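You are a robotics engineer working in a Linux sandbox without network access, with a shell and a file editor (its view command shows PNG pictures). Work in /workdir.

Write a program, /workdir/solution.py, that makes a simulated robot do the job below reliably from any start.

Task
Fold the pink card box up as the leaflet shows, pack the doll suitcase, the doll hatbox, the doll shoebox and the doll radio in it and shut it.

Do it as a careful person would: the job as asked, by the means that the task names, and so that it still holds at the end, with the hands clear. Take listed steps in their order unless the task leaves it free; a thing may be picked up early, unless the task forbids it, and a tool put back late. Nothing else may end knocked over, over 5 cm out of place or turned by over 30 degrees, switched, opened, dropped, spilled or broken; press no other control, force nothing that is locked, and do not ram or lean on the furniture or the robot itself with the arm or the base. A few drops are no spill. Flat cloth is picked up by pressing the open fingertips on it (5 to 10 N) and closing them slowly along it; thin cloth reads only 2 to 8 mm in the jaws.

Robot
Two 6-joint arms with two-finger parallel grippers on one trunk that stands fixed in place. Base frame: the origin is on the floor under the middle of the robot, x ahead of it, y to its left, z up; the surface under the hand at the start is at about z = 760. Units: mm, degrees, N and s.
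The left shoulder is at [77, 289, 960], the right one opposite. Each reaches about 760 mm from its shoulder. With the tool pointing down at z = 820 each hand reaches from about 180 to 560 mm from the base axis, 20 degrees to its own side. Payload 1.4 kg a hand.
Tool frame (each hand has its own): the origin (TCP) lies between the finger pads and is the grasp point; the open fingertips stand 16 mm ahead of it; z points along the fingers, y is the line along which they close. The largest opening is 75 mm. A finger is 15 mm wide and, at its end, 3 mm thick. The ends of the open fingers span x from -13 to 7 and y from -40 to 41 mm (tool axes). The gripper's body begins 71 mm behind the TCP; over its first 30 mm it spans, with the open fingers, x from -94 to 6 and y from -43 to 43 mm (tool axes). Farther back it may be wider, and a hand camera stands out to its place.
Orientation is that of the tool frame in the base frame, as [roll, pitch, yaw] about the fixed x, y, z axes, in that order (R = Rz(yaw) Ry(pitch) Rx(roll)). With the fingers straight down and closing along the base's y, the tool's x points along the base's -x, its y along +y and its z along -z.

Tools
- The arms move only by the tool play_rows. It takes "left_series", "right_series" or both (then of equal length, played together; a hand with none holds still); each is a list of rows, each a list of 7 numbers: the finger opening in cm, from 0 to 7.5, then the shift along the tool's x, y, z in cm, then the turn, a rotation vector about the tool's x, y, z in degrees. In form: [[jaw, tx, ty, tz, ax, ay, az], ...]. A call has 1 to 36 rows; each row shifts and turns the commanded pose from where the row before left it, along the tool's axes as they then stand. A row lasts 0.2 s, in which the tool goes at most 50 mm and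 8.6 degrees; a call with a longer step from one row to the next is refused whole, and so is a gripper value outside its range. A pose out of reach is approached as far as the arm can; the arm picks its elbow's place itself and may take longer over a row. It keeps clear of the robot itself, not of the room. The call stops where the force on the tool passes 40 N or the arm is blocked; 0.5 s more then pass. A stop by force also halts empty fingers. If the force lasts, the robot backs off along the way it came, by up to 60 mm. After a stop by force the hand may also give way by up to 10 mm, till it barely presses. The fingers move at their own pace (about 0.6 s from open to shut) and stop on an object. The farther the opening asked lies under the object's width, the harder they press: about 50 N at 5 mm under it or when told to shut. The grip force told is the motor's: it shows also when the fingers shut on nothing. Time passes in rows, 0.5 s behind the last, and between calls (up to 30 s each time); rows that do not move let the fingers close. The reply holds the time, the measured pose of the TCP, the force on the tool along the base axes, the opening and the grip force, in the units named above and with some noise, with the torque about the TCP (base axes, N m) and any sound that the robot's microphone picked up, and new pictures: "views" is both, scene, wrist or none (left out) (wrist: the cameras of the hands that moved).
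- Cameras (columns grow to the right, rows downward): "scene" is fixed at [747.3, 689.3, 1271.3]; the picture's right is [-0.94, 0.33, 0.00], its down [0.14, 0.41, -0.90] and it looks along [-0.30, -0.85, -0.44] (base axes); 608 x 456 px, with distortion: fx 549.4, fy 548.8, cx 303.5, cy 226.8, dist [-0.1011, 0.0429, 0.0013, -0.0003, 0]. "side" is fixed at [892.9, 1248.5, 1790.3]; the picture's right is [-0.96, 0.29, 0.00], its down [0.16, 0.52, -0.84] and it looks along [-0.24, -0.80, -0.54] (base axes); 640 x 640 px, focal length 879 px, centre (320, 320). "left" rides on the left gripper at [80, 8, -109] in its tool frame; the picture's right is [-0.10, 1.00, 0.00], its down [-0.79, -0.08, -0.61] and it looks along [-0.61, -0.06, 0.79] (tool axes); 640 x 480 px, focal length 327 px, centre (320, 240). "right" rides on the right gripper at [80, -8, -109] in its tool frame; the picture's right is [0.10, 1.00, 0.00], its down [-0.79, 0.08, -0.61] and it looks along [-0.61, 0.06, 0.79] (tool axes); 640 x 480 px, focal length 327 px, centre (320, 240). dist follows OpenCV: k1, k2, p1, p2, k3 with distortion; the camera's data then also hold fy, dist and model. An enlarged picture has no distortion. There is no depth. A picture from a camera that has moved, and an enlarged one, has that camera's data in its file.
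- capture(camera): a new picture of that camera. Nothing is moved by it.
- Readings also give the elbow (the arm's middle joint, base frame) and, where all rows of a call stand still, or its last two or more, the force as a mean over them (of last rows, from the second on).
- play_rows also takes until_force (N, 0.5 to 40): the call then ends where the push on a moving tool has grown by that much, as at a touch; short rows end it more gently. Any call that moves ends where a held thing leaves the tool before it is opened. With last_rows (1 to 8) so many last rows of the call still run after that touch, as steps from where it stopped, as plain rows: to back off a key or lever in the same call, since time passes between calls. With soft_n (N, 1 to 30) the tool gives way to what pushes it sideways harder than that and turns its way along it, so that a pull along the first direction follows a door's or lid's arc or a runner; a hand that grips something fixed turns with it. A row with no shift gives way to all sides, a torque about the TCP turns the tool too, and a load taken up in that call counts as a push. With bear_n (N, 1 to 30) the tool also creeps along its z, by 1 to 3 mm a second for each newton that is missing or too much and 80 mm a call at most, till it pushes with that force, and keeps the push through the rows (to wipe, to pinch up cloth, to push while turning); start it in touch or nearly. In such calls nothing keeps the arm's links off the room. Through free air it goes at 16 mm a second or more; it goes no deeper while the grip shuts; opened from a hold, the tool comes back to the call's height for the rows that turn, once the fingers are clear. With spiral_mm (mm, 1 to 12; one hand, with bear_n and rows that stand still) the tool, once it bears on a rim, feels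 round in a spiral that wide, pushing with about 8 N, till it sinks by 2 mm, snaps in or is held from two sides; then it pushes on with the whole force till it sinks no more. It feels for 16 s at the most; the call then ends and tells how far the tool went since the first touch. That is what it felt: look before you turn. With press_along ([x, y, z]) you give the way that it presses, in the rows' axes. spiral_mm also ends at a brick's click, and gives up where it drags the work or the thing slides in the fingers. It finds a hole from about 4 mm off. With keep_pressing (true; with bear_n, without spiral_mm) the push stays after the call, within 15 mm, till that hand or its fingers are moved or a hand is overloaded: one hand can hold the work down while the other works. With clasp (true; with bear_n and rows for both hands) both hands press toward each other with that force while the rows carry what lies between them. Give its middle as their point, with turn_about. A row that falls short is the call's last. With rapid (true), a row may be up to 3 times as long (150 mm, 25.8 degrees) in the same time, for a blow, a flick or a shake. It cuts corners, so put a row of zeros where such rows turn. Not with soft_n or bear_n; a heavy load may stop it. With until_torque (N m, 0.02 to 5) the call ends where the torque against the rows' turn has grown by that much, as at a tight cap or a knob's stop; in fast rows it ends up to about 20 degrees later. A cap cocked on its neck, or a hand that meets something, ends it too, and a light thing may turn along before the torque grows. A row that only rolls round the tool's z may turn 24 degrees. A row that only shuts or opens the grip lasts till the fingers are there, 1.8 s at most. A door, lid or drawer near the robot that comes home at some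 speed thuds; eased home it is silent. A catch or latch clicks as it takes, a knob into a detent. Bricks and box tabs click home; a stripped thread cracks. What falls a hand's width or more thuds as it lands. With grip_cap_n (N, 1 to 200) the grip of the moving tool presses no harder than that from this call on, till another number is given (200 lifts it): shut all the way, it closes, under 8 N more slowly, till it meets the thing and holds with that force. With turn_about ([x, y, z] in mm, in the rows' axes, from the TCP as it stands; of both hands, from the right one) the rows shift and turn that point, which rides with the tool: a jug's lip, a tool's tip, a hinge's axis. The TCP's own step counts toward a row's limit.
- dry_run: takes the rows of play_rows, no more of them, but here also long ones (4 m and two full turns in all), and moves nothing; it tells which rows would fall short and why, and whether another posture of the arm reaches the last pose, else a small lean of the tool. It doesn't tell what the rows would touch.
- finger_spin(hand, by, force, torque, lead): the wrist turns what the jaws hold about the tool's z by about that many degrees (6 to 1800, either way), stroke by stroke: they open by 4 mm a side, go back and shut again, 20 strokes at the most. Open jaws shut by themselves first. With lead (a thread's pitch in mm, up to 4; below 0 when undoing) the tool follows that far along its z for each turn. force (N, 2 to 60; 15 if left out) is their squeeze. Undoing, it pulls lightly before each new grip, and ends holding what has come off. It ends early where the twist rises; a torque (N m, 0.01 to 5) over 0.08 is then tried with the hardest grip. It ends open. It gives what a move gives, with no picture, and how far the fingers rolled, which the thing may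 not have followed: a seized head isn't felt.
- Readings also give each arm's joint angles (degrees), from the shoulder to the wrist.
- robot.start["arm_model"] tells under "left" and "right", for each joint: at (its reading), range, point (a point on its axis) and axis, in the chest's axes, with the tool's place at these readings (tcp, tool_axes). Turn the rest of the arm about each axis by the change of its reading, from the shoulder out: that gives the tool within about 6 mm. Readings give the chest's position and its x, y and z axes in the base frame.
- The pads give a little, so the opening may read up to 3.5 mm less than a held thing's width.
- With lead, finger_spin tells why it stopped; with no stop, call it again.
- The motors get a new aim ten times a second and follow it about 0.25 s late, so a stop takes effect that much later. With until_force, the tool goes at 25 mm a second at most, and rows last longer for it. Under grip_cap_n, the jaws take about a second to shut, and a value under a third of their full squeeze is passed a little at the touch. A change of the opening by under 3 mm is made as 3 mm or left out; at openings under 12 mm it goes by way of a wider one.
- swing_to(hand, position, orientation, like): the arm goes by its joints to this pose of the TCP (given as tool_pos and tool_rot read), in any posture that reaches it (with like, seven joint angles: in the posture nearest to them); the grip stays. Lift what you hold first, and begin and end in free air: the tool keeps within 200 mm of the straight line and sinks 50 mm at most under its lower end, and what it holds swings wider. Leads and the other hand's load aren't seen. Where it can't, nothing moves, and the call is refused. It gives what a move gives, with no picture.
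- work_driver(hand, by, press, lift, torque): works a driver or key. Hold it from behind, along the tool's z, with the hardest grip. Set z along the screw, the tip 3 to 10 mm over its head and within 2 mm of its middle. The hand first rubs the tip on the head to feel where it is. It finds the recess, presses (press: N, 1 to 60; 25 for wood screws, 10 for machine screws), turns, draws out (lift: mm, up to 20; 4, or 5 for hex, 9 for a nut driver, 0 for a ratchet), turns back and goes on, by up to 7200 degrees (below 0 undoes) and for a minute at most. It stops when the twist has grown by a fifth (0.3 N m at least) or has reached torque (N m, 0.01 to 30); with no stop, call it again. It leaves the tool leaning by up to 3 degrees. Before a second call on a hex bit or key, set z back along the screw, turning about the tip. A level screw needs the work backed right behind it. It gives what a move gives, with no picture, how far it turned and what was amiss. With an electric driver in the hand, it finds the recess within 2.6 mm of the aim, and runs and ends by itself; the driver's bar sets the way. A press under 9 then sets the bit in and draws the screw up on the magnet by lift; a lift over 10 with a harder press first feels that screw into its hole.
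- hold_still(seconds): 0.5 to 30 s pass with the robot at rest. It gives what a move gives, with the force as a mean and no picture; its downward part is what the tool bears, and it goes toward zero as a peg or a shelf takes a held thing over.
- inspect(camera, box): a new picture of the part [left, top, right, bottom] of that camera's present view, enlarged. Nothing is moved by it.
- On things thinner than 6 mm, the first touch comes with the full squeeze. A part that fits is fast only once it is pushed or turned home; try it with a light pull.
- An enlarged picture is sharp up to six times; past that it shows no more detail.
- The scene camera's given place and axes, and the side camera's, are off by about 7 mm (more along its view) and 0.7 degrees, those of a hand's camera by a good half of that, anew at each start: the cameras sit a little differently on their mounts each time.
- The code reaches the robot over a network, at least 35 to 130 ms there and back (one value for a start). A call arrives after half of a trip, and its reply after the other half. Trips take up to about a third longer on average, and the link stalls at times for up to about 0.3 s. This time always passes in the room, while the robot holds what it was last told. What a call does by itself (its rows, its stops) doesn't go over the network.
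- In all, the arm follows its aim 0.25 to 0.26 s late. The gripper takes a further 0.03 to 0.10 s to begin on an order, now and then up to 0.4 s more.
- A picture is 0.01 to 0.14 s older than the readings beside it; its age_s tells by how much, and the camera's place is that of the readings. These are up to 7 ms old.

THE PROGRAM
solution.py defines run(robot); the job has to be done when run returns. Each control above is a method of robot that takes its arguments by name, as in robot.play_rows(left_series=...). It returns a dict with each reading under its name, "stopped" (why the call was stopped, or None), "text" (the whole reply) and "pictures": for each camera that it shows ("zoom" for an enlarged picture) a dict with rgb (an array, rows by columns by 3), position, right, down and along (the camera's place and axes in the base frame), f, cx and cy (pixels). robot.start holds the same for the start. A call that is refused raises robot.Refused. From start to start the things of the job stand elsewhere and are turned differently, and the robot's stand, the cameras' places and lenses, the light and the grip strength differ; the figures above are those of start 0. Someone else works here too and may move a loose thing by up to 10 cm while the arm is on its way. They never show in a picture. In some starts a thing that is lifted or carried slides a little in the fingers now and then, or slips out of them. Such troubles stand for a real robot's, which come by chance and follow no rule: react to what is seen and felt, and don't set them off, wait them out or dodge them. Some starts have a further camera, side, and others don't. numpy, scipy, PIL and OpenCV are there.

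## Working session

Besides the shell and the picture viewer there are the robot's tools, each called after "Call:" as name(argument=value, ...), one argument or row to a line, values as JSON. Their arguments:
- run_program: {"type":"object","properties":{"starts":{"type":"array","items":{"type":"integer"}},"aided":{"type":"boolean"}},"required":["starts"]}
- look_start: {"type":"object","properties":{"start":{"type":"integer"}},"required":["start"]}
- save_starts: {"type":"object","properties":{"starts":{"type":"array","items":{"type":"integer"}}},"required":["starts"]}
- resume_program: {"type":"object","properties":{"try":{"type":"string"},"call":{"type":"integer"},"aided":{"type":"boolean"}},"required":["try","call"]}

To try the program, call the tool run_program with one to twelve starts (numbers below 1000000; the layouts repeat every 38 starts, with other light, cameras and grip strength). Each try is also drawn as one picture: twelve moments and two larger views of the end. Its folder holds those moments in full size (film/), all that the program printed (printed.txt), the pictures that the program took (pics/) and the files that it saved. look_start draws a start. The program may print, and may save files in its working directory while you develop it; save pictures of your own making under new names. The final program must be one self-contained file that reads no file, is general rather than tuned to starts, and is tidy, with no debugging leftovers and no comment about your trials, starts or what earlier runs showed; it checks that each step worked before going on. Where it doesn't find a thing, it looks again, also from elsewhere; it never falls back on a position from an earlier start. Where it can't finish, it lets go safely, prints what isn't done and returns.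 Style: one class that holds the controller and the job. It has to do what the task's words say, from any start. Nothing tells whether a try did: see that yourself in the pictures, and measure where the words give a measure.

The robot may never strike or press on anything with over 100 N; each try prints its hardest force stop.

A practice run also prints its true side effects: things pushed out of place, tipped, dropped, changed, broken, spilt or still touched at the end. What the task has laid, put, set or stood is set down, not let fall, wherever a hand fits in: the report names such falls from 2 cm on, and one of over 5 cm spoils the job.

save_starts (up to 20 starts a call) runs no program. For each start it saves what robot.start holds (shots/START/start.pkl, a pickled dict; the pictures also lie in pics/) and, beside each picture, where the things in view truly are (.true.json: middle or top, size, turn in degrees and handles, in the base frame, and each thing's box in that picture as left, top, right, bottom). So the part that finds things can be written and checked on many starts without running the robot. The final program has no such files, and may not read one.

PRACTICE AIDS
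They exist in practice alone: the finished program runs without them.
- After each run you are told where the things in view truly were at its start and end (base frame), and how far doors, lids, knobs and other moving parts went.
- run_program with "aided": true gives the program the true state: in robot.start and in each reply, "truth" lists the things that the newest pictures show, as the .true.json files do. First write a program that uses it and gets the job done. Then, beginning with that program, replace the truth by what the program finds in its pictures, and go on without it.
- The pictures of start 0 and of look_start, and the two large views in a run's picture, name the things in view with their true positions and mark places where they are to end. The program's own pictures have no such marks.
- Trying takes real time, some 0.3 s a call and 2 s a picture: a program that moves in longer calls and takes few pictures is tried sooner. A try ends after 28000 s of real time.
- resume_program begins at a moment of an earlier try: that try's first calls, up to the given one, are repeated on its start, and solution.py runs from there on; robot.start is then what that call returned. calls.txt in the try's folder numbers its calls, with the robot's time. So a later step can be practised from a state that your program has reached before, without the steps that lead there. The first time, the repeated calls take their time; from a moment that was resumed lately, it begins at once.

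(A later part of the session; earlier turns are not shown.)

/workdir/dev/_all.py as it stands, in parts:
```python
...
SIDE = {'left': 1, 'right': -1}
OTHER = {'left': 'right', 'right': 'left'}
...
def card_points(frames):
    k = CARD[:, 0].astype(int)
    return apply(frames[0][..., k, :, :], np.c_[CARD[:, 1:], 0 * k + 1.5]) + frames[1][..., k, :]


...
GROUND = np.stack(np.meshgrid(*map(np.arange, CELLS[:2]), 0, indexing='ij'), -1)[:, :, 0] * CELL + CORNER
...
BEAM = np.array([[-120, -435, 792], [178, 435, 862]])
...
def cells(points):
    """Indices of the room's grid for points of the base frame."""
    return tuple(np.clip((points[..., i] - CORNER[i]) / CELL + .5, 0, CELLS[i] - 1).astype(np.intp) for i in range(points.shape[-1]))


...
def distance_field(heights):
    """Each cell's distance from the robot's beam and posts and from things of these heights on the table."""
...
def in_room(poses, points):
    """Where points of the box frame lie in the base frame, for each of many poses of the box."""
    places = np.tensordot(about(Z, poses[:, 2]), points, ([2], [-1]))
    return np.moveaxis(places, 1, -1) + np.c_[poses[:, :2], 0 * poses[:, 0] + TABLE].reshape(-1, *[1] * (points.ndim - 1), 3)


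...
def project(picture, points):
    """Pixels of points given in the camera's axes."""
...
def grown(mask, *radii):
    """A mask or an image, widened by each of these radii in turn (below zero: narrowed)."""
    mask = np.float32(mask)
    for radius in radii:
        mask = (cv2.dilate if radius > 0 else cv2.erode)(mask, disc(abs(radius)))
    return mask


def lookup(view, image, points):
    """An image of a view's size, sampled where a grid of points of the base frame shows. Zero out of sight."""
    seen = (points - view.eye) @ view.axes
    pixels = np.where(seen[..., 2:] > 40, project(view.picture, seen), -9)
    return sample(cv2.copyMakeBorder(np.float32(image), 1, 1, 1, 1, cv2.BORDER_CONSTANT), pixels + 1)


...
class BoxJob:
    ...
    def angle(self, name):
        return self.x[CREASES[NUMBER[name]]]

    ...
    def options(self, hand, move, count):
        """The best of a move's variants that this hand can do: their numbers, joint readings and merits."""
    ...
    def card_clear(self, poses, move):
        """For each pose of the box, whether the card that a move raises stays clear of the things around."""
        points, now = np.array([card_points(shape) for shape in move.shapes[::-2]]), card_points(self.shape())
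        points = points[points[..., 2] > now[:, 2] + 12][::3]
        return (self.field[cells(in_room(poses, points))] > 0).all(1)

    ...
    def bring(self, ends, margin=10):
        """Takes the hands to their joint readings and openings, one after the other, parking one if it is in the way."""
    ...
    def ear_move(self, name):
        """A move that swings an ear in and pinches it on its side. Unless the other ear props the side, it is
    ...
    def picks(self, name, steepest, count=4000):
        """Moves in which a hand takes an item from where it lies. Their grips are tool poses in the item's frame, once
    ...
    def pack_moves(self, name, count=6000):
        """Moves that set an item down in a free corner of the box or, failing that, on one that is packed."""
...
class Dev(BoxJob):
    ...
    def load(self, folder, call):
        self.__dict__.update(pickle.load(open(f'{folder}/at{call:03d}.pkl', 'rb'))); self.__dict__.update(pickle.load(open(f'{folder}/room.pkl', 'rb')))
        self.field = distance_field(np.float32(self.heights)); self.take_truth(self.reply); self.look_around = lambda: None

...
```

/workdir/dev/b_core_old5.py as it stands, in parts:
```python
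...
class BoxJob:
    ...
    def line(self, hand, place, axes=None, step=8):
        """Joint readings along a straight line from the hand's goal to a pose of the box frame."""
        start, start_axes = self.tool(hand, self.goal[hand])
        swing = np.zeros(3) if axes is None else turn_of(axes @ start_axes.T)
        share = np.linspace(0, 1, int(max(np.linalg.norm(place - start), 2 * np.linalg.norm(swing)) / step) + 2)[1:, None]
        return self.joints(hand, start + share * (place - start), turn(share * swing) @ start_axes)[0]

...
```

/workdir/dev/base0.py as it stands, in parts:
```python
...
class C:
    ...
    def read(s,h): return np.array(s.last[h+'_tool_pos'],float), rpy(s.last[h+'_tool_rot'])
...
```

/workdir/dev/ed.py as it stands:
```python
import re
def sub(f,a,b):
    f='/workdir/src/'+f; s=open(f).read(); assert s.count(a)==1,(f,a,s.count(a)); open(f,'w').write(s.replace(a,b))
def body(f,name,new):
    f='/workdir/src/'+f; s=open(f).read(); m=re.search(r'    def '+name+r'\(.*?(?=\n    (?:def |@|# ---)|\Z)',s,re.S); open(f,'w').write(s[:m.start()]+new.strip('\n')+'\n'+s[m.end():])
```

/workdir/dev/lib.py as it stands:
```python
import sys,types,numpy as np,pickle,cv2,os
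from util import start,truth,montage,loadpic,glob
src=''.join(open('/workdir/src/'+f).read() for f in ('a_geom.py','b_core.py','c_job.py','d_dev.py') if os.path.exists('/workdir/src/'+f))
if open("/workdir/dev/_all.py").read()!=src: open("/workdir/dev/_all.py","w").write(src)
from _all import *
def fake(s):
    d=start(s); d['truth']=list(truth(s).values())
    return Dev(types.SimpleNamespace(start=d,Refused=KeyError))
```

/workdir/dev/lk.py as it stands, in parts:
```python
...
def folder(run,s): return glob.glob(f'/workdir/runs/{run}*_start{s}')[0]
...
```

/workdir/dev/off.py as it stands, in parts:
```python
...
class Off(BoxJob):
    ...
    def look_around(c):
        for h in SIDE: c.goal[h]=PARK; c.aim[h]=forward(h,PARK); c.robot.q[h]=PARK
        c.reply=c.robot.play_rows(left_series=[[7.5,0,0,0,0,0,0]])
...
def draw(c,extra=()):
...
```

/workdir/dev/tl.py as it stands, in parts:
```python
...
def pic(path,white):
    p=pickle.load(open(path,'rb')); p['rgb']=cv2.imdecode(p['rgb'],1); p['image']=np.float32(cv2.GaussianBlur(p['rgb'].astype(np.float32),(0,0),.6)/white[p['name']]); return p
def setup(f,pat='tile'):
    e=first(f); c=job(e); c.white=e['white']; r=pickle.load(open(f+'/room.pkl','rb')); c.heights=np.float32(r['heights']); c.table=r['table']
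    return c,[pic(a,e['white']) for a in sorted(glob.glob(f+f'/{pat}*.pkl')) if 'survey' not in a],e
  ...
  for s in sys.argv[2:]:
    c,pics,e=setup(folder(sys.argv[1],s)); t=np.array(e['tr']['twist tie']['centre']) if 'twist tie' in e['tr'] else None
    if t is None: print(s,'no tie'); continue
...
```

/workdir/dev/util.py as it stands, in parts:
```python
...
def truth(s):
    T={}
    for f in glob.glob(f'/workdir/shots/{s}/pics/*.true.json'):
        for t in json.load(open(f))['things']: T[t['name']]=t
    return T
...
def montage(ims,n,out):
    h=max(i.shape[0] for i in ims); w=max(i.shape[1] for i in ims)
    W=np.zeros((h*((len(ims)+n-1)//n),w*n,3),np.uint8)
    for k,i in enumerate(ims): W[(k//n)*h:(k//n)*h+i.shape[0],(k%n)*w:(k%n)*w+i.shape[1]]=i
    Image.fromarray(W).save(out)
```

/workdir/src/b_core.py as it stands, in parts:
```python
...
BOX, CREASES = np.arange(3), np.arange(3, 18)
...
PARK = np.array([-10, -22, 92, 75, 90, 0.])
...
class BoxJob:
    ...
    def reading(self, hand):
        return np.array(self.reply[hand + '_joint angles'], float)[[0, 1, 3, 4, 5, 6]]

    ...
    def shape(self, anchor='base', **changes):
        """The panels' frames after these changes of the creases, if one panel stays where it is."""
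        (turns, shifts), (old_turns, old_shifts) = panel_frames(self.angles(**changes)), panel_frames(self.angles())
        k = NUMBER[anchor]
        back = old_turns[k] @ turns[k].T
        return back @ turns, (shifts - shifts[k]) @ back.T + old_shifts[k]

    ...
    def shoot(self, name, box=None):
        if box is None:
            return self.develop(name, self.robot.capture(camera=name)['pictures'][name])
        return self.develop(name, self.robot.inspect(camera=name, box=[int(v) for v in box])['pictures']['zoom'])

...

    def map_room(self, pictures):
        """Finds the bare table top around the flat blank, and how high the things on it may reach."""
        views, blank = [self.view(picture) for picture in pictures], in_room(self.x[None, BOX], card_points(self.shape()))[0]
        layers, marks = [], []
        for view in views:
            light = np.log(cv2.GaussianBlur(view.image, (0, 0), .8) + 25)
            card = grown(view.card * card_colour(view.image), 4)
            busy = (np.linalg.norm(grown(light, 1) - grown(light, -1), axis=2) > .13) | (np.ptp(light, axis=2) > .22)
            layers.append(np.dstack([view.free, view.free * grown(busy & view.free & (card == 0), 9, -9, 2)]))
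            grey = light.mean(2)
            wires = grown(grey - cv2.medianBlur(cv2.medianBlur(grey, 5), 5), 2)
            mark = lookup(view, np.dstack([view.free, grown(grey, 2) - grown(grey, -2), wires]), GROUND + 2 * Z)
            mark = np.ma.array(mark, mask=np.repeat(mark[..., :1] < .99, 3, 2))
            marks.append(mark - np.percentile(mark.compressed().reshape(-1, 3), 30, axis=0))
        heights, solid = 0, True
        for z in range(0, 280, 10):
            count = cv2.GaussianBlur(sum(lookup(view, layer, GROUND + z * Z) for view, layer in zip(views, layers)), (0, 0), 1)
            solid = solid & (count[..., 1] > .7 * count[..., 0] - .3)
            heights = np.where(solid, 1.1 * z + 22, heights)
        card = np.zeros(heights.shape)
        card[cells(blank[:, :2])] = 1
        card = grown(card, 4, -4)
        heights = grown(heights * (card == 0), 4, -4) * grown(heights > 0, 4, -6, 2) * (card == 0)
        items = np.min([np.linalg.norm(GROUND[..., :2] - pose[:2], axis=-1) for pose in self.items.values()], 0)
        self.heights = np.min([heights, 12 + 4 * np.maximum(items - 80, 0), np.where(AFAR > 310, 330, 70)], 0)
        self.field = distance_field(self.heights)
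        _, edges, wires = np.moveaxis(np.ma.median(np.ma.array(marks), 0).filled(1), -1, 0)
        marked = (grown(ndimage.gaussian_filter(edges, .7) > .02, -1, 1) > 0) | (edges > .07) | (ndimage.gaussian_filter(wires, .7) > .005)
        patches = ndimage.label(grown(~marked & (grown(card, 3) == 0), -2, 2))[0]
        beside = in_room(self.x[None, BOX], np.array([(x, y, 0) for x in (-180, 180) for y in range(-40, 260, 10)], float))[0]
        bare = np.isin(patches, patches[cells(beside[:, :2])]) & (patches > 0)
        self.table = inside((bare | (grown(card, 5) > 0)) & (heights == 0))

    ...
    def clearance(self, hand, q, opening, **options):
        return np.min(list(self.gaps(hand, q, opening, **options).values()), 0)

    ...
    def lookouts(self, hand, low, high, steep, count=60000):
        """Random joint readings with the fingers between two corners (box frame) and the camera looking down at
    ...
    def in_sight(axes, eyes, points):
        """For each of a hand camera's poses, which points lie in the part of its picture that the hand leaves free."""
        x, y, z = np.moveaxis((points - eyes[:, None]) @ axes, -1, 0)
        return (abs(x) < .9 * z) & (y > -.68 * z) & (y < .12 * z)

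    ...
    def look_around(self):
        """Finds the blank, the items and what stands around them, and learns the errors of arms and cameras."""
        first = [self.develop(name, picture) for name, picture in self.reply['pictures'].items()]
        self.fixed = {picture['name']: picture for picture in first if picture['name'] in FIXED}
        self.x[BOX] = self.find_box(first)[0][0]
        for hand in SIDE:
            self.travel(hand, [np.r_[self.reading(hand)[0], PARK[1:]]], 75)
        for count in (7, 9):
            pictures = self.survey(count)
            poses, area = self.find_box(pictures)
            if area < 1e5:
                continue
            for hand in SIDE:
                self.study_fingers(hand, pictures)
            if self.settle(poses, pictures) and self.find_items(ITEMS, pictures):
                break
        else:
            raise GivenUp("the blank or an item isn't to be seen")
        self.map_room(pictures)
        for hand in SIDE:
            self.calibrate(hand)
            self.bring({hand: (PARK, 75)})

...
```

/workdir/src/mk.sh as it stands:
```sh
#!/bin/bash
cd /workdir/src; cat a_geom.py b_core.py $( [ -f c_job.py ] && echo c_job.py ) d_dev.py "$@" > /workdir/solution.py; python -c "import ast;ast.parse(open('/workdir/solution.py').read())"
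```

View /workdir/m1.png

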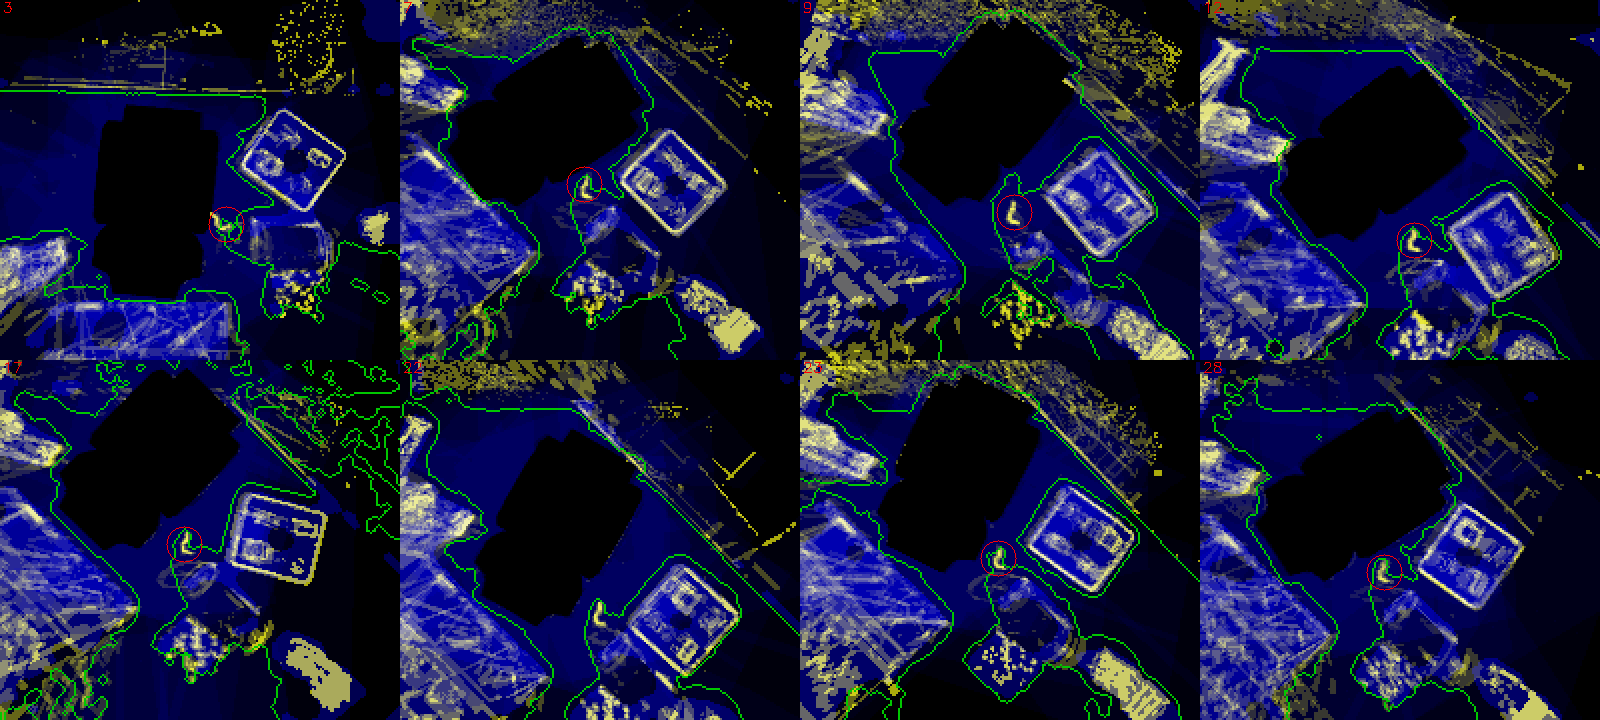

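```bash
cd /workdir/dev; cat off.py; cat offall.sh offsum.py; cat mkmaps.py; ls /tmp/*.pkl | head -50 | tr '\n' ' '
```

```text
"""offline dry run: ideal robot, no physics"""
from lib import *
import _all,sys,time,inspect,traceback
class Ideal:
    Refused=KeyError
    def __init__(s,st):
        s.start=st; s.q={h:np.array(st[h+'_joint angles'])[[0,1,3,4,5,6]] for h in SIDE}; s.w={h:75. for h in SIDE}; s.n=0; s.t=0; s.held={h:0 for h in SIDE}
    def dry_run(s,**k): return {"text":"every row is in reach"}
    def play_rows(s,left_series=None,right_series=None,**k):
        r={'stopped':None,'text':''}; s.n+=1; s.t+=.6+.2*len(left_series or right_series)
        for h,rows in (('left',left_series),('right',right_series)):
            for row in rows or []:
                if row[0]*10>s.held[h]: s.held[h]=0
                s.w[h]=max(row[0]*10,s.held[h])
            s.q[h]=s.c.pending.get(h,s.c.goal[h])
            r[h+'_joint angles']=np.insert(s.q[h],2,0); r[h+'_grip_width']=s.w[h]; r[h+'_contact_force']=[0,0,0]
        return r
class Off(BoxJob):
    verbose=True
    def __init__(c,s):
        d=start(s); r=Ideal(d); super().__init__(r); r.c=c; c.s=s; c.log=[]
        t=truth(s)['pink card box']; c.x[BOX]=[*t['centre'][:2],t['yaw']]
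        h,c.table,c.items=pickle.load(open(f'/workdir/dev/maps/{s}.pkl','rb')); c.field=distance_field(h); c.h=h
        c.t0=time.time()
    def say(c,*a):
        c.log.append(' '.join(map(str,a)))
        if c.verbose: print(*a,flush=True)
    def trace(c,*a):
        if a[0]=='STEP': c.step=a[1]
    def look_around(c):
        for h in SIDE: c.goal[h]=PARK; c.aim[h]=forward(h,PARK); c.robot.q[h]=PARK
        c.reply=c.robot.play_rows(left_series=[[7.5,0,0,0,0,0,0]])
    def look(c,**e):
        c.x[CREASES]=c.angles(**e); c.robot.t+=1
        if e: c.say(f'  {c.step}', 'ok', c.last, f't={c.robot.t:.0f} real {time.time()-c.t0:.0f}')
        if 'inner' in e: c.clicks=2; c.x[CREASES]=c.angles(front=90,top=81,inner=99)
    def update(c,*a): return 1,[]
    def snapshots(c): return []
    def choose(c,moves,busy=None):
        r=super().choose(moves,busy); c.last=r[0]; return r
    def spot(c,*a,**k): return True
    pending={}
    def play(c,hand,goals,*a):
        c.pending={hand:np.reshape(goals,(-1,6))[-1]}; super().play(hand,goals,*a); c.pending={}
    def clamp(c,hand,jaw,force=200):
        f=inspect.stack()[1].frame.f_locals
        if jaw==0 and hasattr(f.get('move'),'width'): c.robot.held[hand]=f['move'].width
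        return super().clamp(hand,jaw,force)
    def carry(c,moves,t):
        super().carry(moves,t); c.say('  carried',moves[0].item,c.last, f't={c.robot.t:.0f} real {time.time()-c.t0:.0f}')
    def slide(c,poses):
        c.say('  slide from',c.x[BOX],'to',poses[-1],'in',len(poses),f'real {time.time()-c.t0:.0f}'); super().slide(poses)
    def advance(c,groups):
        try: super().advance(groups)
        except Trouble as e: c.say('  TROUBLE',[s.name for s in groups[0]],e); c.nt=getattr(c,'nt',0)+1
        if getattr(c,'nt',0)>2: raise GivenUp('too many troubles')
def setang(c,**k): c.x[CREASES]=c.angles(**k)
def why(c):
    """print why variants fail"""
    def options(hand, move, count):
        r=BoxJob.options(c,hand,move,count)
        q,room=c.joints(hand,move.places,move.axes); ok=np.nonzero(room.min(1)>5)[0][:60]
        print('  opt',hand,len(r[0]),'reach',(room.min(1)>5).sum(),'/',len(room), 'best',r[2][:1])
        if len(r[0])<12 and len(ok):
            for k,(jaw,shape) in enumerate(zip(move.jaws,move.shapes)):
                g=c.gaps(hand,q[ok,k],jaw,shape,skip=('arm',*move.skip))
                bad={n:(round(float(v.max()),1),round(float((v>(-3 if n in move.touch else 1.5)).mean()),2)) for n,v in g.items() if (v>(-3 if n in move.touch else 1.5)).mean()<.5}
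                if bad: print('     key',k,bad)
        elif len(ok)==0: print('     room per key',room.max(0).round(0))
        return r
    c.options=options
def draw(c,extra=()):
    im=cv2.applyColorMap(np.uint8(np.clip(c.h/330,0,1)*255),cv2.COLORMAP_TURBO)[...,::-1].copy(); im[c.table>0]=90; im[:36,73:247]//=2
    im=cv2.resize(im,None,fx=3,fy=3,interpolation=cv2.INTER_NEAREST)
    px=lambda p:np.int32(((p[...,:2]-CORNER[:2])/CELL*3+1)[...,::-1])
    for pose,col in [(c.x[BOX],(255,150,170)),*[(e,(0,255,0)) for e in extra]]:
        fr=c.shape()
        for k,n in enumerate(NAMES):
            o=PANELS[n][3]@fr[0][k][:,:2].T+fr[1][k]; cv2.polylines(im,[px(in_room(np.array([pose]),o)[0])],True,col,1)
    for n,p in c.items.items(): cv2.polylines(im,[px(item_points(n,p))],True,(255,255,0),1)
    for h in SIDE: cv2.circle(im,px(arm_foot(h)).tolist(),5,(255,0,0),-1)
    im=im[570:0:-1,780:90:-1].copy(); cv2.putText(im,str(c.s),(2,22),0,.8,(255,255,255)); return im
def real(run,s,call):
    '''an ideal robot in the state that a real run had'''
    f=glob.glob(f'/workdir/runs/{run}*_start{s}')[0]; c=Off(s%38)
    c.__dict__.update(pickle.load(open(f'{f}/at{call:03d}.pkl','rb'))); c.__dict__.update(pickle.load(open(f'{f}/room.pkl','rb'))); c.field=np.float32(c.field)
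    c.h=(c.field==0).sum(2)*5.; c.h[:40]=0; c.robot.q=dict(c.goal); c.robot.w=dict(c.jaw); c.look_around=lambda:None
    c.reply=c.robot.play_rows(left_series=[[c.jaw['left']/10,0,0,0,0,0,0]]); return c
def whyway(c):
    def bring(ends,margin=10):
        try: return BoxJob.bring(c,ends,margin)
        except Trouble:
            for h,(q,j) in ends.items():
                for tag,qq,jj in (('start',c.reading(h),c.jaw[h]),('end',q,j)):
                    g=c.gaps(h,qq,max(j,c.jaw[h])); print('   way',h,tag,qq.round(),{k:round(float(v)) for k,v in g.items() if v<15})
            raise
    c.bring=bring
if __name__=='__main__':
    for s in map(int,sys.argv[1:]):
        c=Off(s); print('== layout',s,c.x[BOX],flush=True)
        try: c.work()
        except Exception: print(traceback.format_exc()[-1200:])
        pickle.dump((c.x,c.items,c.log),open(f'/tmp/off{s}.pkl','wb'))
#!/bin/bash
export OMP_NUM_THREADS=1 OPENBLAS_NUM_THREADS=1
python -c "import lib"
for s in ${@:-$(seq 0 37)}; do echo $s; done | xargs -P2 -I{} sh -c 'python off.py {} > /tmp/off{}.txt 2>&1'
import re,sys
for s in (map(int,sys.argv[1:]) if sys.argv[1:] else range(38)):
    try: L=open(f'/tmp/off{s}.txt').read().split('\n')
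    except: continue
    o=[]
    for l in L:
        w=l.split()
        if not w: continue
        if w[0]=='slide': x=f'>{w[w.index("in")+1]}'
        elif len(w)>1 and w[1]=='ok': x=w[0][:2]+w[0][-1]*(w[0][-1] in 'LR')
        elif w[0]=='carried': x='P'
        elif w[0]=='TROUBLE': x='!'+l.split(']')[1][5:19].replace(' ','_')
        elif w[0]=='Traceback': x='CRASH'
        elif l.startswith('the box is'): x='DONE'
        else: continue
        if not o or x!=o[-1] or x[0] in 'P>': o.append(x)
    t=re.findall(r't=(\d+) real (\d+)','\n'.join(L))
    print(s,' '.join(o),t[-1] if t else '')
from sv import *
import _all
def cloth(s):
    c=fake(s); p=c.develop('side',c.reply['pictures']['side']); v=c.view(p); im=lookup(v,v.image,GROUND+2*Z)
    m=(im[...,2]>im[...,0]*1.1)&(im[...,1]>im[...,0]*1.05)&(im[...,0]>.6*im[...,2])&(im[...,0]>60)
    T=truth(s); tray=np.mean([T['doll '+n]['centre'] for n in ITEMS],0)
    m&=(np.linalg.norm(GROUND-tray,axis=-1)<480)&(GROUND[...,0]>tray[0])&(GROUND[...,1]>tray[1]-330)
    lab,n=ndimage.label(grown(m,2,-4,2)); k=np.bincount(lab.ravel())[1:].argmax()+1
    return GROUND[lab==k].mean(0),(lab==k).sum()
x,P,al,tr=pickle.load(open('/tmp/cal13.pkl','rb')); c=fake(13); c.x=x
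for p in al: p['image']=np.float32(p['image'])
c.find_items(al); keep={}; df=_all.distance_field
_all.distance_field=lambda h:(keep.update(h=h),df(h))[1]
c.map_room(al); H=keep['h']; tray=np.mean([p[:2] for p in c.items.values()],0)
H[np.linalg.norm(GROUND[...,:2]-tray,axis=-1)<150]=0
ref=cloth(13)[0]; SQ=(3,5,10,16,20,27,29,36); ims=[]
B,o=c.box_frame(); tie=B@[-200,180,0]+o
for s in range(38):
    at,n=cloth(s); R=about(Z,-45. if s in SQ else 0.); G=(GROUND-at)@R.T+ref
    h=H[cells(G[...,:2])]*((G[...,0]>60)&(G[...,1]>-795))
    T=truth(s); its={n:np.r_[T['doll '+n]['centre'][:2],T['doll '+n]['yaw'],4.] for n in ITEMS}
    tc=np.mean([p[:2] for p in its.values()],0); L=(GROUND-np.r_[tc,0])@about(Z,its['suitcase'][2]-4)
    h=np.where((abs(L[...,0])<106)&(abs(L[...,1])<96),12,h)
    edge=(G[...,:2]-[326,115])@unit(np.array([1.,-1.]))
    t=T['pink card box']; pose=np.r_[t['centre'][:2],t['yaw']]; cp=in_room(pose[None],card_points(c.shape()))[0]
    card=np.zeros(h.shape); card[cells(cp[:,:2])]=1; card=grown(card,4,-4); h=h*(card==0)
    tab=((edge>0)&(grown(h>0,4)==0)&(np.linalg.norm(G-tie,axis=-1)>45)&(GROUND[...,0]>185)|(grown(card,5)>0))&(h==0)
    pickle.dump((h,inside(tab),its),open(f'/workdir/dev/maps/{s}.pkl','wb'))
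    im=cv2.applyColorMap(np.uint8(np.clip(h/330,0,1)*255),cv2.COLORMAP_TURBO)[...,::-1].copy(); im[tab]=90; im[card>0]=(255,150,170); im[:36,73:247]//=2
    im=im[190:10:-1,250:30:-1].copy(); cv2.putText(im,f'{s} {n}',(2,12),0,.45,(255,255,255)); ims.append(im)
montage(ims,7,'/workdir/m1.png')
/tmp/map13.pkl /tmp/map16.pkl /tmp/map22.pkl /tmp/map25.pkl /tmp/map3.pkl /tmp/map6.pkl /tmp/off0.pkl /tmp/off1.pkl /tmp/off10.pkl /tmp/off11.pkl /tmp/off12.pkl /tmp/off13.pkl /tmp/off14.pkl /tmp/off15.pkl /tmp/off16.pkl /tmp/off17.pkl /tmp/off18.pkl /tmp/off19.pkl /tmp/off2.pkl /tmp/off20.pkl /tmp/off21.pkl /tmp/off22.pkl /tmp/off23.pkl /tmp/off24.pkl /tmp/off25.pkl /tmp/off26.pkl /tmp/off27.pkl /tmp/off28.pkl /tmp/off29.pkl /tmp/off3.pkl /tmp/off30.pkl /tmp/off31.pkl /tmp/off32.pkl /tmp/off33.pkl /tmp/off34.pkl /tmp/off35.pkl /tmp/off36.pkl /tmp/off37.pkl /tmp/off4.pkl /tmp/off5.pkl /tmp/off6.pkl /tmp/off7.pkl /tmp/off8.pkl /tmp/off9.pkl /tmp/sv6.pkl /tmp/upd.pkl /tmp/upd_base.pkl 
```

```bash
cd /workdir/dev; python - <<'E'
from ed import *
body('b_core.py','survey','''
    def outlooks(self, count):
        """Takes each hand to places high above the table, and then out of the fixed cameras' way. Names the camera
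        that is ready each time."""
        ground = np.array([(x, y, z) for x in range(-450, 451, 50) for y in range(-300, 451, 50) for z in (0, 150)], float)
        worth = np.exp(-(ground[:, :2] ** 2).sum(1) / 450 ** 2) * (in_room(self.x[None, BOX], ground)[0, :, 0] > 150)
        for hand in ('right', 'left'):
            self.bring({OTHER[hand]: (PARK, 75)})
            q, axes, eyes = (part[:800] for part in self.lookouts(hand, (-450, -450, 335), (450, 450, 390), 45))
            sight = self.in_sight(axes, eyes, ground) * (self.clearance(hand, q, 75) > 12)[:, None]
            fresh = np.minimum(.2 + 2 * self.in_sight(axes, eyes, card_points(self.shape())).mean(1), 1)
            for _ in range(count):
                best = (sight @ worth * fresh * np.exp(-np.linalg.norm(q - self.reading(hand), axis=1) / 250)).argmax()
                worth *= 1 - .25 * sight[best]
                fresh *= 1 - np.exp(-((eyes - eyes[best]) ** 2).sum(1) / 90 ** 2)
                self.bring({hand: (q[best], 75)})
                yield hand
        self.bring({'left': (PARK, 75)})
        yield from self.fixed

    def survey(self, count):
        return [self.shoot(name) for name in self.outlooks(count)]

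    def tiles(self, name):
        """Enlarged pictures of what a camera sees of the table around the box."""
        view = self.view(self.shoot(name))
        size, near = np.array(view.free.shape[::-1]) // (3 if name in SIDE else 4), np.linalg.norm(GROUND[..., :2] - self.x[:2], axis=-1) < 400
        near &= (lookup(view, view.free, GROUND) > .99) & (GROUND[..., 0] > BEAM[1, 0])
        corners, counts = np.unique(project(view.picture, (GROUND[near] - view.eye) @ view.axes) // size * size, axis=0, return_counts=True)
        return (self.shoot(name, [*corner, *corner + size]) for corner in corners[counts > 150])
''')
sub('b_core.py','''    def map_room(self, pictures):
        """Finds the bare table top around the flat blank, and how high the things on it may reach."""
''','''    def find_wires(self, pictures):
        """The cells of the ground where most of some enlarged pictures show a thin bright line."""
        count = np.zeros((*GROUND.shape[:2], 2))
        for view in map(self.view, pictures):
            light, free = np.log(cv2.GaussianBlur(view.image.mean(2), (0, 0), .7) + 25), view.free & (grown(view.card, 4) == 0)
            ridges = cv2.GaussianBlur(light - grown(light, -3, 3), (0, 0), 1)
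            count += lookup(view, np.dstack([free, free * grown(free & (ridges > .02 + 1.5 * np.median(ridges)), 7)]), GROUND + 4 * Z)
        return count[..., 1] > .45 * count[..., 0] + 1

    def map_room(self, pictures, wires):
        """Finds the bare table top around the flat blank, and how high the things on it may reach."""
''')
sub('b_core.py','''            wires = grown(grey - cv2.medianBlur(cv2.medianBlur(grey, 5), 5), 2)
            mark = lookup(view, np.dstack([view.free, grown(grey, 2) - grown(grey, -2), wires]), GROUND + 2 * Z)
            mark = np.ma.array(mark, mask=np.repeat(mark[..., :1] < .99, 3, 2))
            marks.append(mark - np.percentile(mark.compressed().reshape(-1, 3), 30, axis=0))
''','''            seen, mark = np.moveaxis(lookup(view, np.dstack([view.free, grown(grey, 2) - grown(grey, -2)]), GROUND + 2 * Z), -1, 0)
            marks.append(np.ma.array(mark - np.percentile(mark[seen > .99], 30), mask=seen <= .99))
''')
sub('b_core.py','''        heights = grown(heights * (card == 0), 4, -4) * grown(heights > 0, 4, -6, 2) * (card == 0)
''','''        heights = np.maximum(grown(heights * (card == 0), 4, -4) * grown(heights > 0, 4, -6, 2), 12 * wires) * (card == 0)
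''')
sub('b_core.py','''        _, edges, wires = np.moveaxis(np.ma.median(np.ma.array(marks), 0).filled(1), -1, 0)
        marked = (grown(ndimage.gaussian_filter(edges, .7) > .02, -1, 1) > 0) | (edges > .07) | (ndimage.gaussian_filter(wires, .7) > .005)
''','''        edges = np.ma.median(np.ma.array(marks), 0).filled(1)
        marked = (grown(ndimage.gaussian_filter(edges, .7) > .02, -1, 1) > 0) | (edges > .07)
''')
sub('b_core.py','''        self.map_room(pictures)
''','''        self.map_room(pictures, self.find_wires(tile for name in self.outlooks(3) for tile in self.tiles(name)))
''')
E
cat > tw.py <<'E'
from tl import *
def remap(run,s):
    f=folder(run,s); c,pics,e=setup(f); w=c.find_wires(p for p in pics if p['f']>1200 or (p['f']>700 and p['name'] in SIDE))
    sv=[pic(a,e['white']) for a in sorted(glob.glob(f+'/sv*.pkl'))]; c.map_room(sv,w); return c,w,e
def show(c,w,e,s):
    im=cv2.applyColorMap(np.uint8(np.clip(c.heights/200,0,1)*255),cv2.COLORMAP_TURBO)[...,::-1].copy(); im[c.table>0]=90; im[w]=255
    P=in_room(c.x[None,BOX],card_points(c.shape()))[0]; im[cells(P[:,:2])]=(255,150,170)
    im=cv2.resize(im[10:190,40:240],None,fx=2,fy=2,interpolation=cv2.INTER_NEAREST)
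    if 'twist tie' in e['tr']:
        i,j=cells(np.array(e['tr']['twist tie']['centre'][:2])); cv2.circle(im,(int(j-40)*2,int(i-10)*2),18,(255,0,0))
    cv2.putText(im,s,(2,12),0,.5,(255,255,255)); return im
if __name__=='__main__':
  ims=[]; os.makedirs('real',exist_ok=True)
  for s in sys.argv[2:]:
    c,w,e=remap(sys.argv[1],s); ims.append(show(c,w,e,s)); pickle.dump((c.heights,c.table,c.items),open(f'real/{int(s)%38}.pkl','wb'))
  montage(ims,4,'/workdir/m1.png')
E
time python tw.py 078 3 7 9 12 17 22 23 28
```

```text
real	0m39.993s
user	0m39.214s
sys	0m0.613s
```

View /workdir/m1.png

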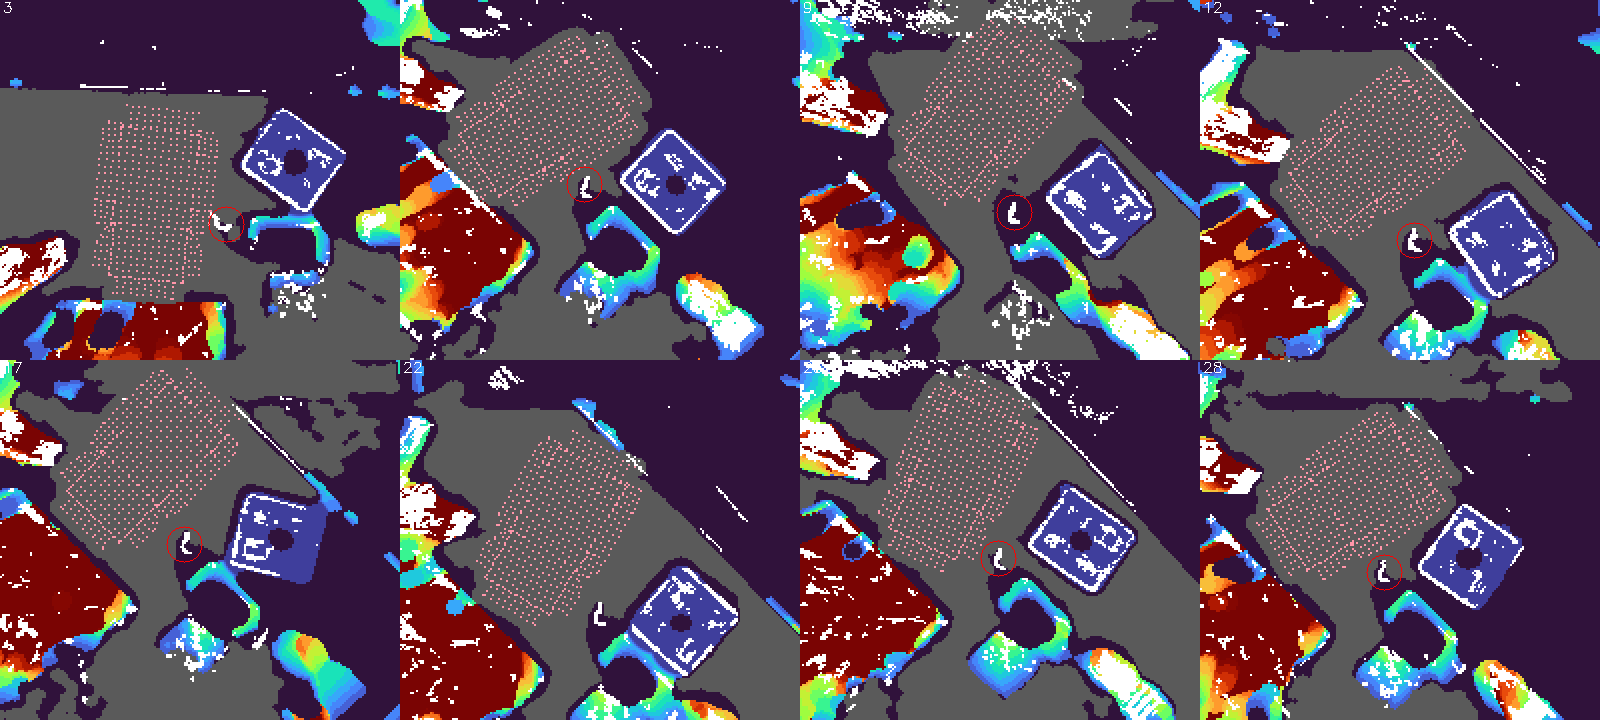

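```bash
cd /workdir/dev; python - <<'E'
from ed import *
body('b_core.py','find_wires','''
    def find_wires(self, pictures):
        """The cells of the ground where many of some enlarged pictures show a thin bright line on an even ground."""
        count = np.zeros((*GROUND.shape[:2], 2))
        for view in map(self.view, pictures):
            light, free = np.log(cv2.GaussianBlur(view.image.mean(2), (0, 0), .7) + 25), view.free & (grown(view.card, 4) == 0)
            ridges, ground = cv2.GaussianBlur(light - grown(light, -3, 3), (0, 0), 1), grown(light, -3, 6, -3)
            lines = free & (ridges > .02 + 1.5 * np.median(ridges)) & (grown(ground, 6) - grown(ground, -6) < .11)
            count += lookup(view, np.dstack([free, free * grown(lines, 7)]), GROUND + 4 * Z)
        return count[..., 1] > .35 * count[..., 0] + 1
''')
E
time python tw.py 078 3 7 9 12 17 22 23 28
```

```text
real	0m41.688s
user	0m41.368s
sys	0m0.454s
```

View /workdir/m1.png

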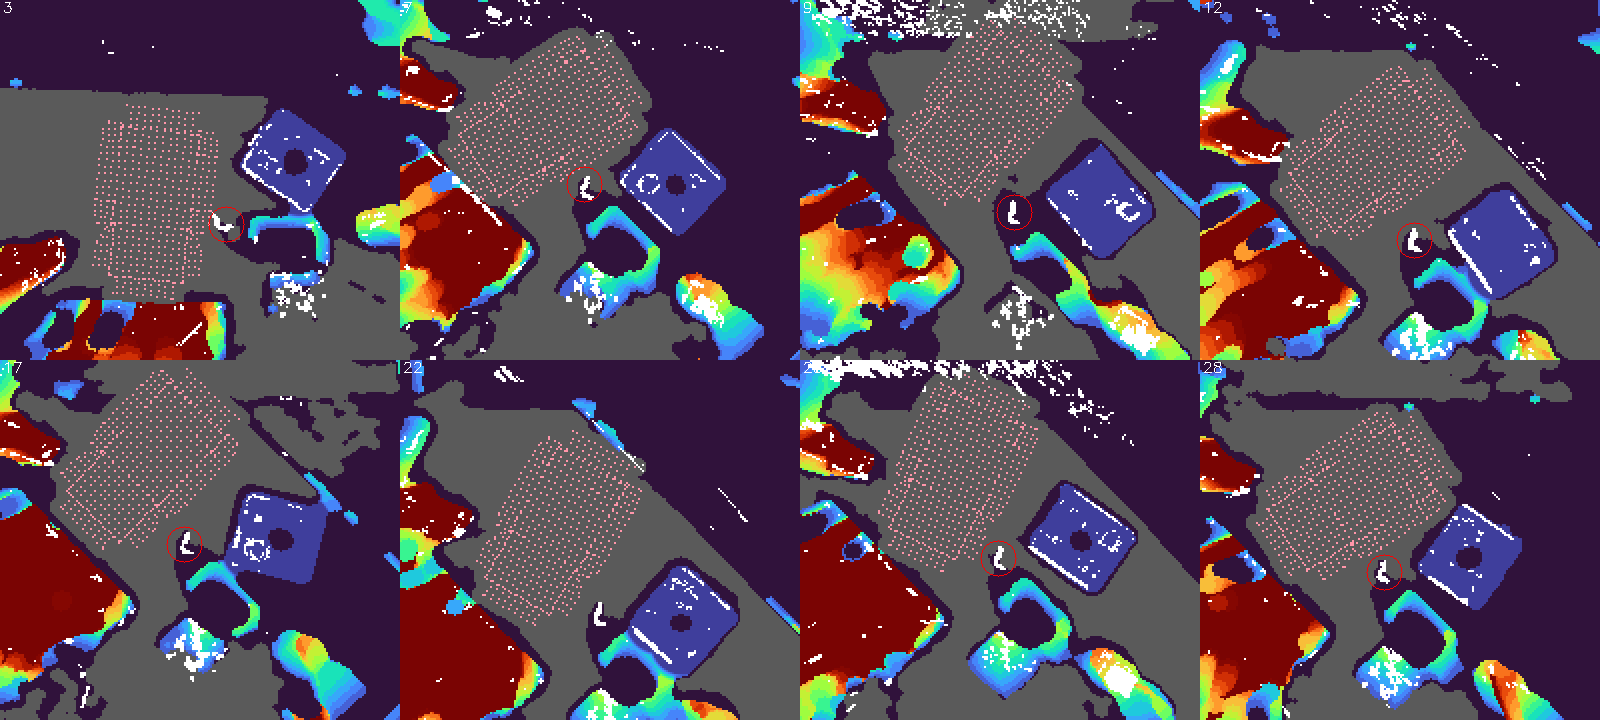

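```bash
cd /workdir/dev; python - <<'E'
from ed import *
sub('b_core.py',"        return count[..., 1] > .35 * count[..., 0] + 1","        return (count[..., 1] > .35 * count[..., 0] + 1) & (GROUND[..., 0] > BEAM[1, 0])")
s=open('off.py').read()
s=s.replace("h,c.table,c.items=pickle.load(open(f'/workdir/dev/maps/{s}.pkl','rb'))","h,c.table,c.items=pickle.load(open(f'/workdir/dev/real/{s}.pkl' if os.path.exists(f'/workdir/dev/real/{s}.pkl') else f'/workdir/dev/maps/{s}.pkl','rb'))")
s=s.replace("c.field=np.float32(c.field)\n    c.h=(c.field==0).sum(2)*5.; c.h[:40]=0;","c.h=np.float32(c.heights); c.field=distance_field(c.h)\n   ")
open('off.py','w').write(s)
E
python tw.py 078 3 7 9 12 17 22 23 28; python - <<'E'
from lib import *
for s in range(38):
    T=truth(s); print(s,[ (n,np.round(T[n]['centre'][:2]).tolist(),round(T[n]['yaw'])) for n in T if n in('twist tie','toy bed','doll bed')],end='; ')
print(sorted(T))
E
time ./offall.sh 3 7 9 12 17 22 23 28; python offsum.py 3 7 9 12 17 22 23 28
```

```text
0 []; 1 []; 2 []; 3 []; 4 []; 5 []; 6 []; 7 []; 8 []; 9 []; 10 []; 11 [('twist tie', [474.0, -173.0], -135)]; 12 []; 13 []; 14 []; 15 []; 16 []; 17 [('twist tie', [510.0, -138.0], -135)]; 18 []; 19 []; 20 []; 21 []; 22 []; 23 []; 24 []; 25 []; 26 []; 27 []; 28 []; 29 []; 30 []; 31 []; 32 []; 33 []; 34 []; 35 []; 36 []; 37 []; ['doll hatbox', 'doll radio', 'doll shoebox', 'doll suitcase', 'pink card box', 'pink card box back wall', 'pink card box front wall', 'pink card box inner wall', 'pink card box inside', 'pink card box left back ear', 'pink card box left front ear', 'pink card box left side', 'pink card box right back ear', 'pink card box right front ear', 'pink card box right side', 'pink card box wall top']
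3 siL siR reR eaL eaR >7 reL >13 wiR fl >2 wiL >18 ba P P P P li DONE ('851', '102')
7 siL >3 siR reL reR eaL >1 eaR >20 wiL wiR fl >20 ba P P P P !box_has_no_pla >2 li DONE ('965', '90')
9 siL >5 siR reL reR eaL eaR wiR >13 fl >18 wiL ba P P P P >3 li DONE ('891', '113')
12 siL siR reL reR eaL eaR >15 wiR fl >7 wiL ba P P P !box_has_no_pla ('724', '70')
17 siL >4 siR reL reR eaL !box_has_no_pla ('241', '23')
22 siL siR reL reR eaL eaR >7 >20 wiL wiR fl >15 ba P P !box_has_no_pla ('699', '50')
23 siL >4 siR reL reR eaL eaR >2 wiR >18 wiL fl >19 ba P P P P >15 li DONE ('930', '95')
28 siL siR reL reR eaL eaR >17 wiR wiL fl >16 ba P P P P >3 li DONE ('853', '73')
real	6m3.960s
user	11m2.461s
sys	0m27.951s
```

```bash
cd /workdir/dev; for s in 12 17 22; do tail -8 /tmp/off$s.txt | cut -c1-170; done; cat > o1.py <<'E'
from off import *
def at(s):
    c=Off(s); c.look_around(); c.x,c.items,_=pickle.load(open(f'/tmp/off{s}.pkl','rb')); c.clicks=2*(c.angle('front')>70); return c
if __name__=='__main__':
    montage([draw(at(int(s))) for s in sys.argv[1:]],2,'/workdir/m1.png')
E
python o1.py 12 17 22 7
```

```text
  carried suitcase left t=650 real 69
  carried hatbox left t=687 real 69
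  carried radio left t=724 real 70
  TROUBLE ['shoebox'] the box has no place where the arms reach it
  TROUBLE ['shoebox'] the box has no place where the arms reach it
  TROUBLE ['shoebox'] the box has no place where the arms reach it
too many troubles
not done: shoebox, lid
  rearL ok right t=180 real 19
  rearR ok right t=208 real 20
  earL ok left t=241 real 23
  TROUBLE ['earR'] the box has no place where the arms reach it
  TROUBLE ['earR'] the box has no place where the arms reach it
  TROUBLE ['earR'] the box has no place where the arms reach it
too many troubles
not done: earR, front ajar, front wall, wingL ajar, wingR ajar, flap ajar, wingL, wingR, flap, back, suitcase, hatbox, shoebox, radio, lid
  back ok right t=636 real 49
  carried suitcase left t=674 real 49
  carried shoebox left t=699 real 50
  TROUBLE ['hatbox', 'radio'] the box has no place where the arms reach it
  TROUBLE ['hatbox', 'radio'] the box has no place where the arms reach it
  TROUBLE ['hatbox', 'radio'] the box has no place where the arms reach it
too many troubles
not done: hatbox, radio, lid
```

View /workdir/m1.png

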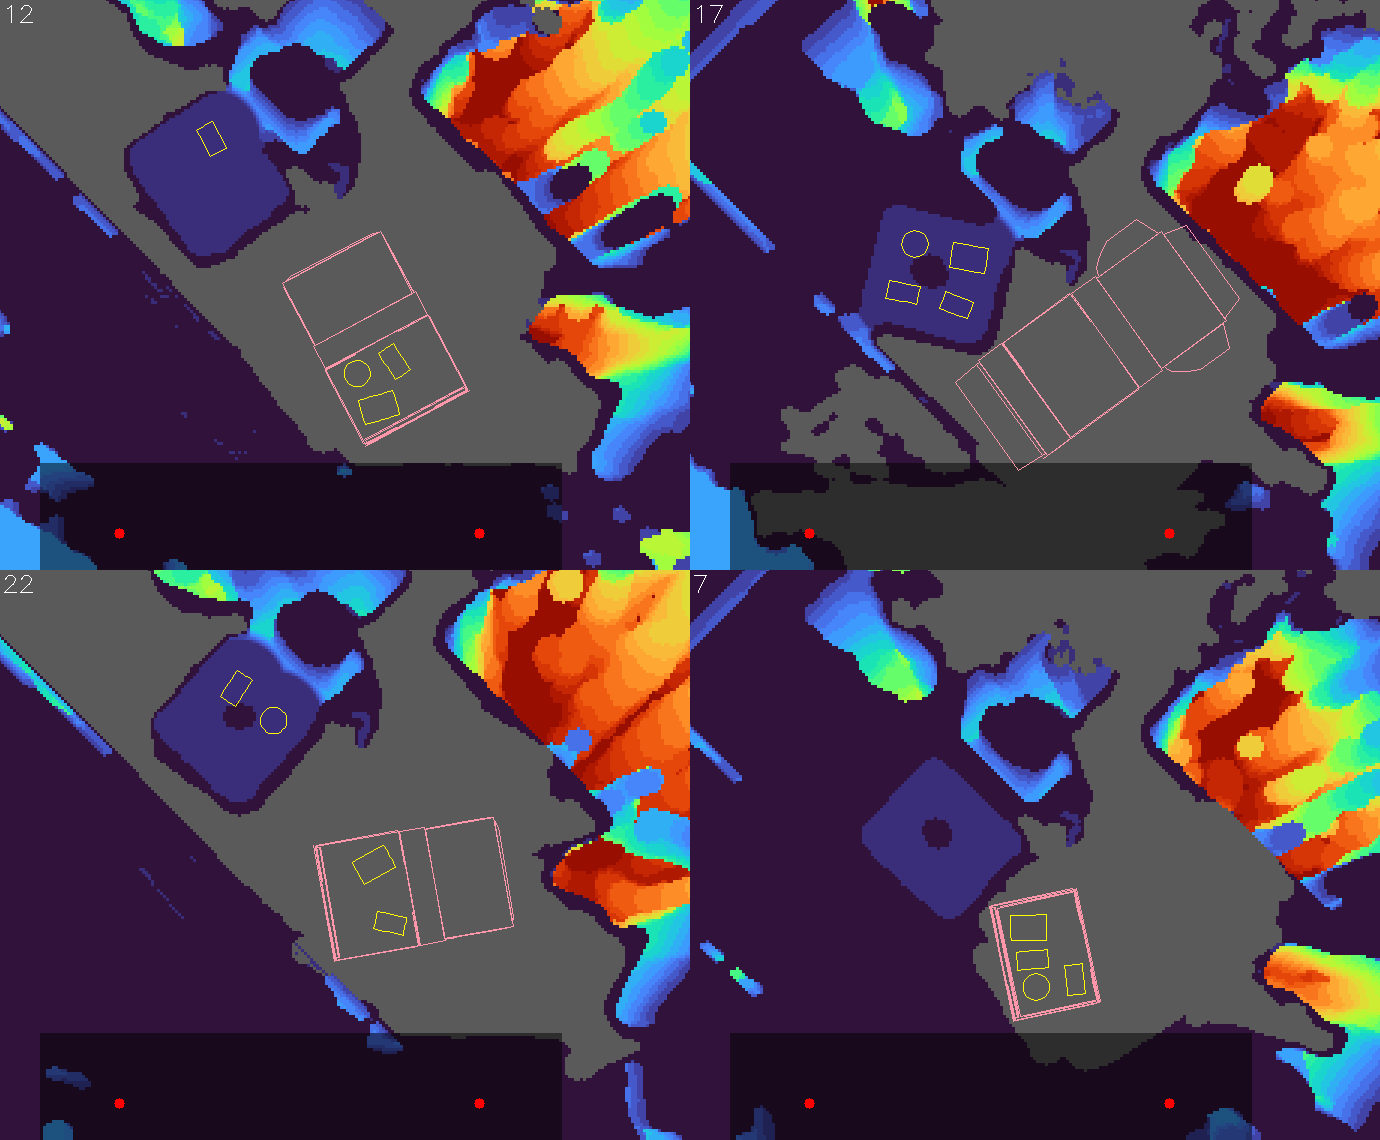

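```bash
cd /workdir/dev; cat > o2.py <<'E'
from o1 import *
for s,name in ((12,'shoebox'),(22,'hatbox'),(22,'radio')):
    c=at(s); why(c); print('==',s,name,c.items[name],np.linalg.norm(c.items[name][:2]-[60,300]))
    for m in c.picks(name,78): c.options('left',m,60)
    del c.options
    ms=c.pack_moves(name); print(len(ms),[hasattr(m,'anywhere') for m in ms])
    why(c)
    for m in ms: c.options(m.hands[0],m,24)
c=at(17); why(c); print('==17'); m=c.ear_move('earR'); print(c.card_clear(c.x[None,BOX],m))
for h in SIDE: c.options(h,m,24)
E
python o2.py
```

```text
== 12 shoebox [718. 148.  28.   4.] 675.3280684230443
  opt left 0 reach 225 / 4000 best []
     key 0 {'table': (52.8, 0.47), 'room': (29.0, 0.27)}
     key 1 {'table': (-4.9, 0.0), 'room': (-17.0, 0.0)}
  opt left 0 reach 154 / 4000 best []
     key 0 {'table': (41.0, 0.27)}
     key 1 {'table': (-14.9, 0.0), 'room': (-14.0, 0.0)}
0 []
== 22 hatbox [699.  44.   0.   4.] 688.3727188086408
  opt left 0 reach 159 / 4000 best []
     key 0 {'table': (58.0, 0.45)}
     key 1 {'table': (0.0, 0.0), 'room': (21.7, 0.22)}
  opt left 0 reach 155 / 4000 best []
     key 1 {'table': (-4.7, 0.0), 'room': (20.0, 0.18)}
0 []
== 22 radio [753. 106. -33.   4.] 719.6422722436474
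  opt left 0 reach 192 / 4000 best []
     key 0 {'table': (22.5, 0.4), 'room': (18.6, 0.37)}
     key 1 {'table': (-30.4, 0.0), 'room': (-28.0, 0.0)}
  opt left 0 reach 0 / 4000 best []
     room per key [25. -0.]
0 []
==17
[ True]
  opt left 0 reach 480 / 2000 best []
     key 0 {'room': (-1.7, 0.0)}
     key 1 {'room': (-4.2, 0.0)}
     key 2 {'room': (11.6, 0.08)}
     key 3 {'room': (13.0, 0.15)}
     key 4 {'room': (-1.6, 0.0)}
     key 5 {'room': (2.8, 0.18)}
     key 6 {'room': (17.8, 0.25)}
     key 7 {'room': (18.5, 0.25)}
     key 8 {'room': (18.1, 0.27)}
  opt right 0 reach 1486 / 2000 best []
     key 0 {'room': (-1.3, 0.0)}
     key 1 {'room': (-2.5, 0.0)}
     key 2 {'room': (7.8, 0.07)}
     key 3 {'room': (19.5, 0.28)}
     key 4 {'room': (3.4, 0.02)}
     key 5 {'room': (12.8, 0.45)}
```

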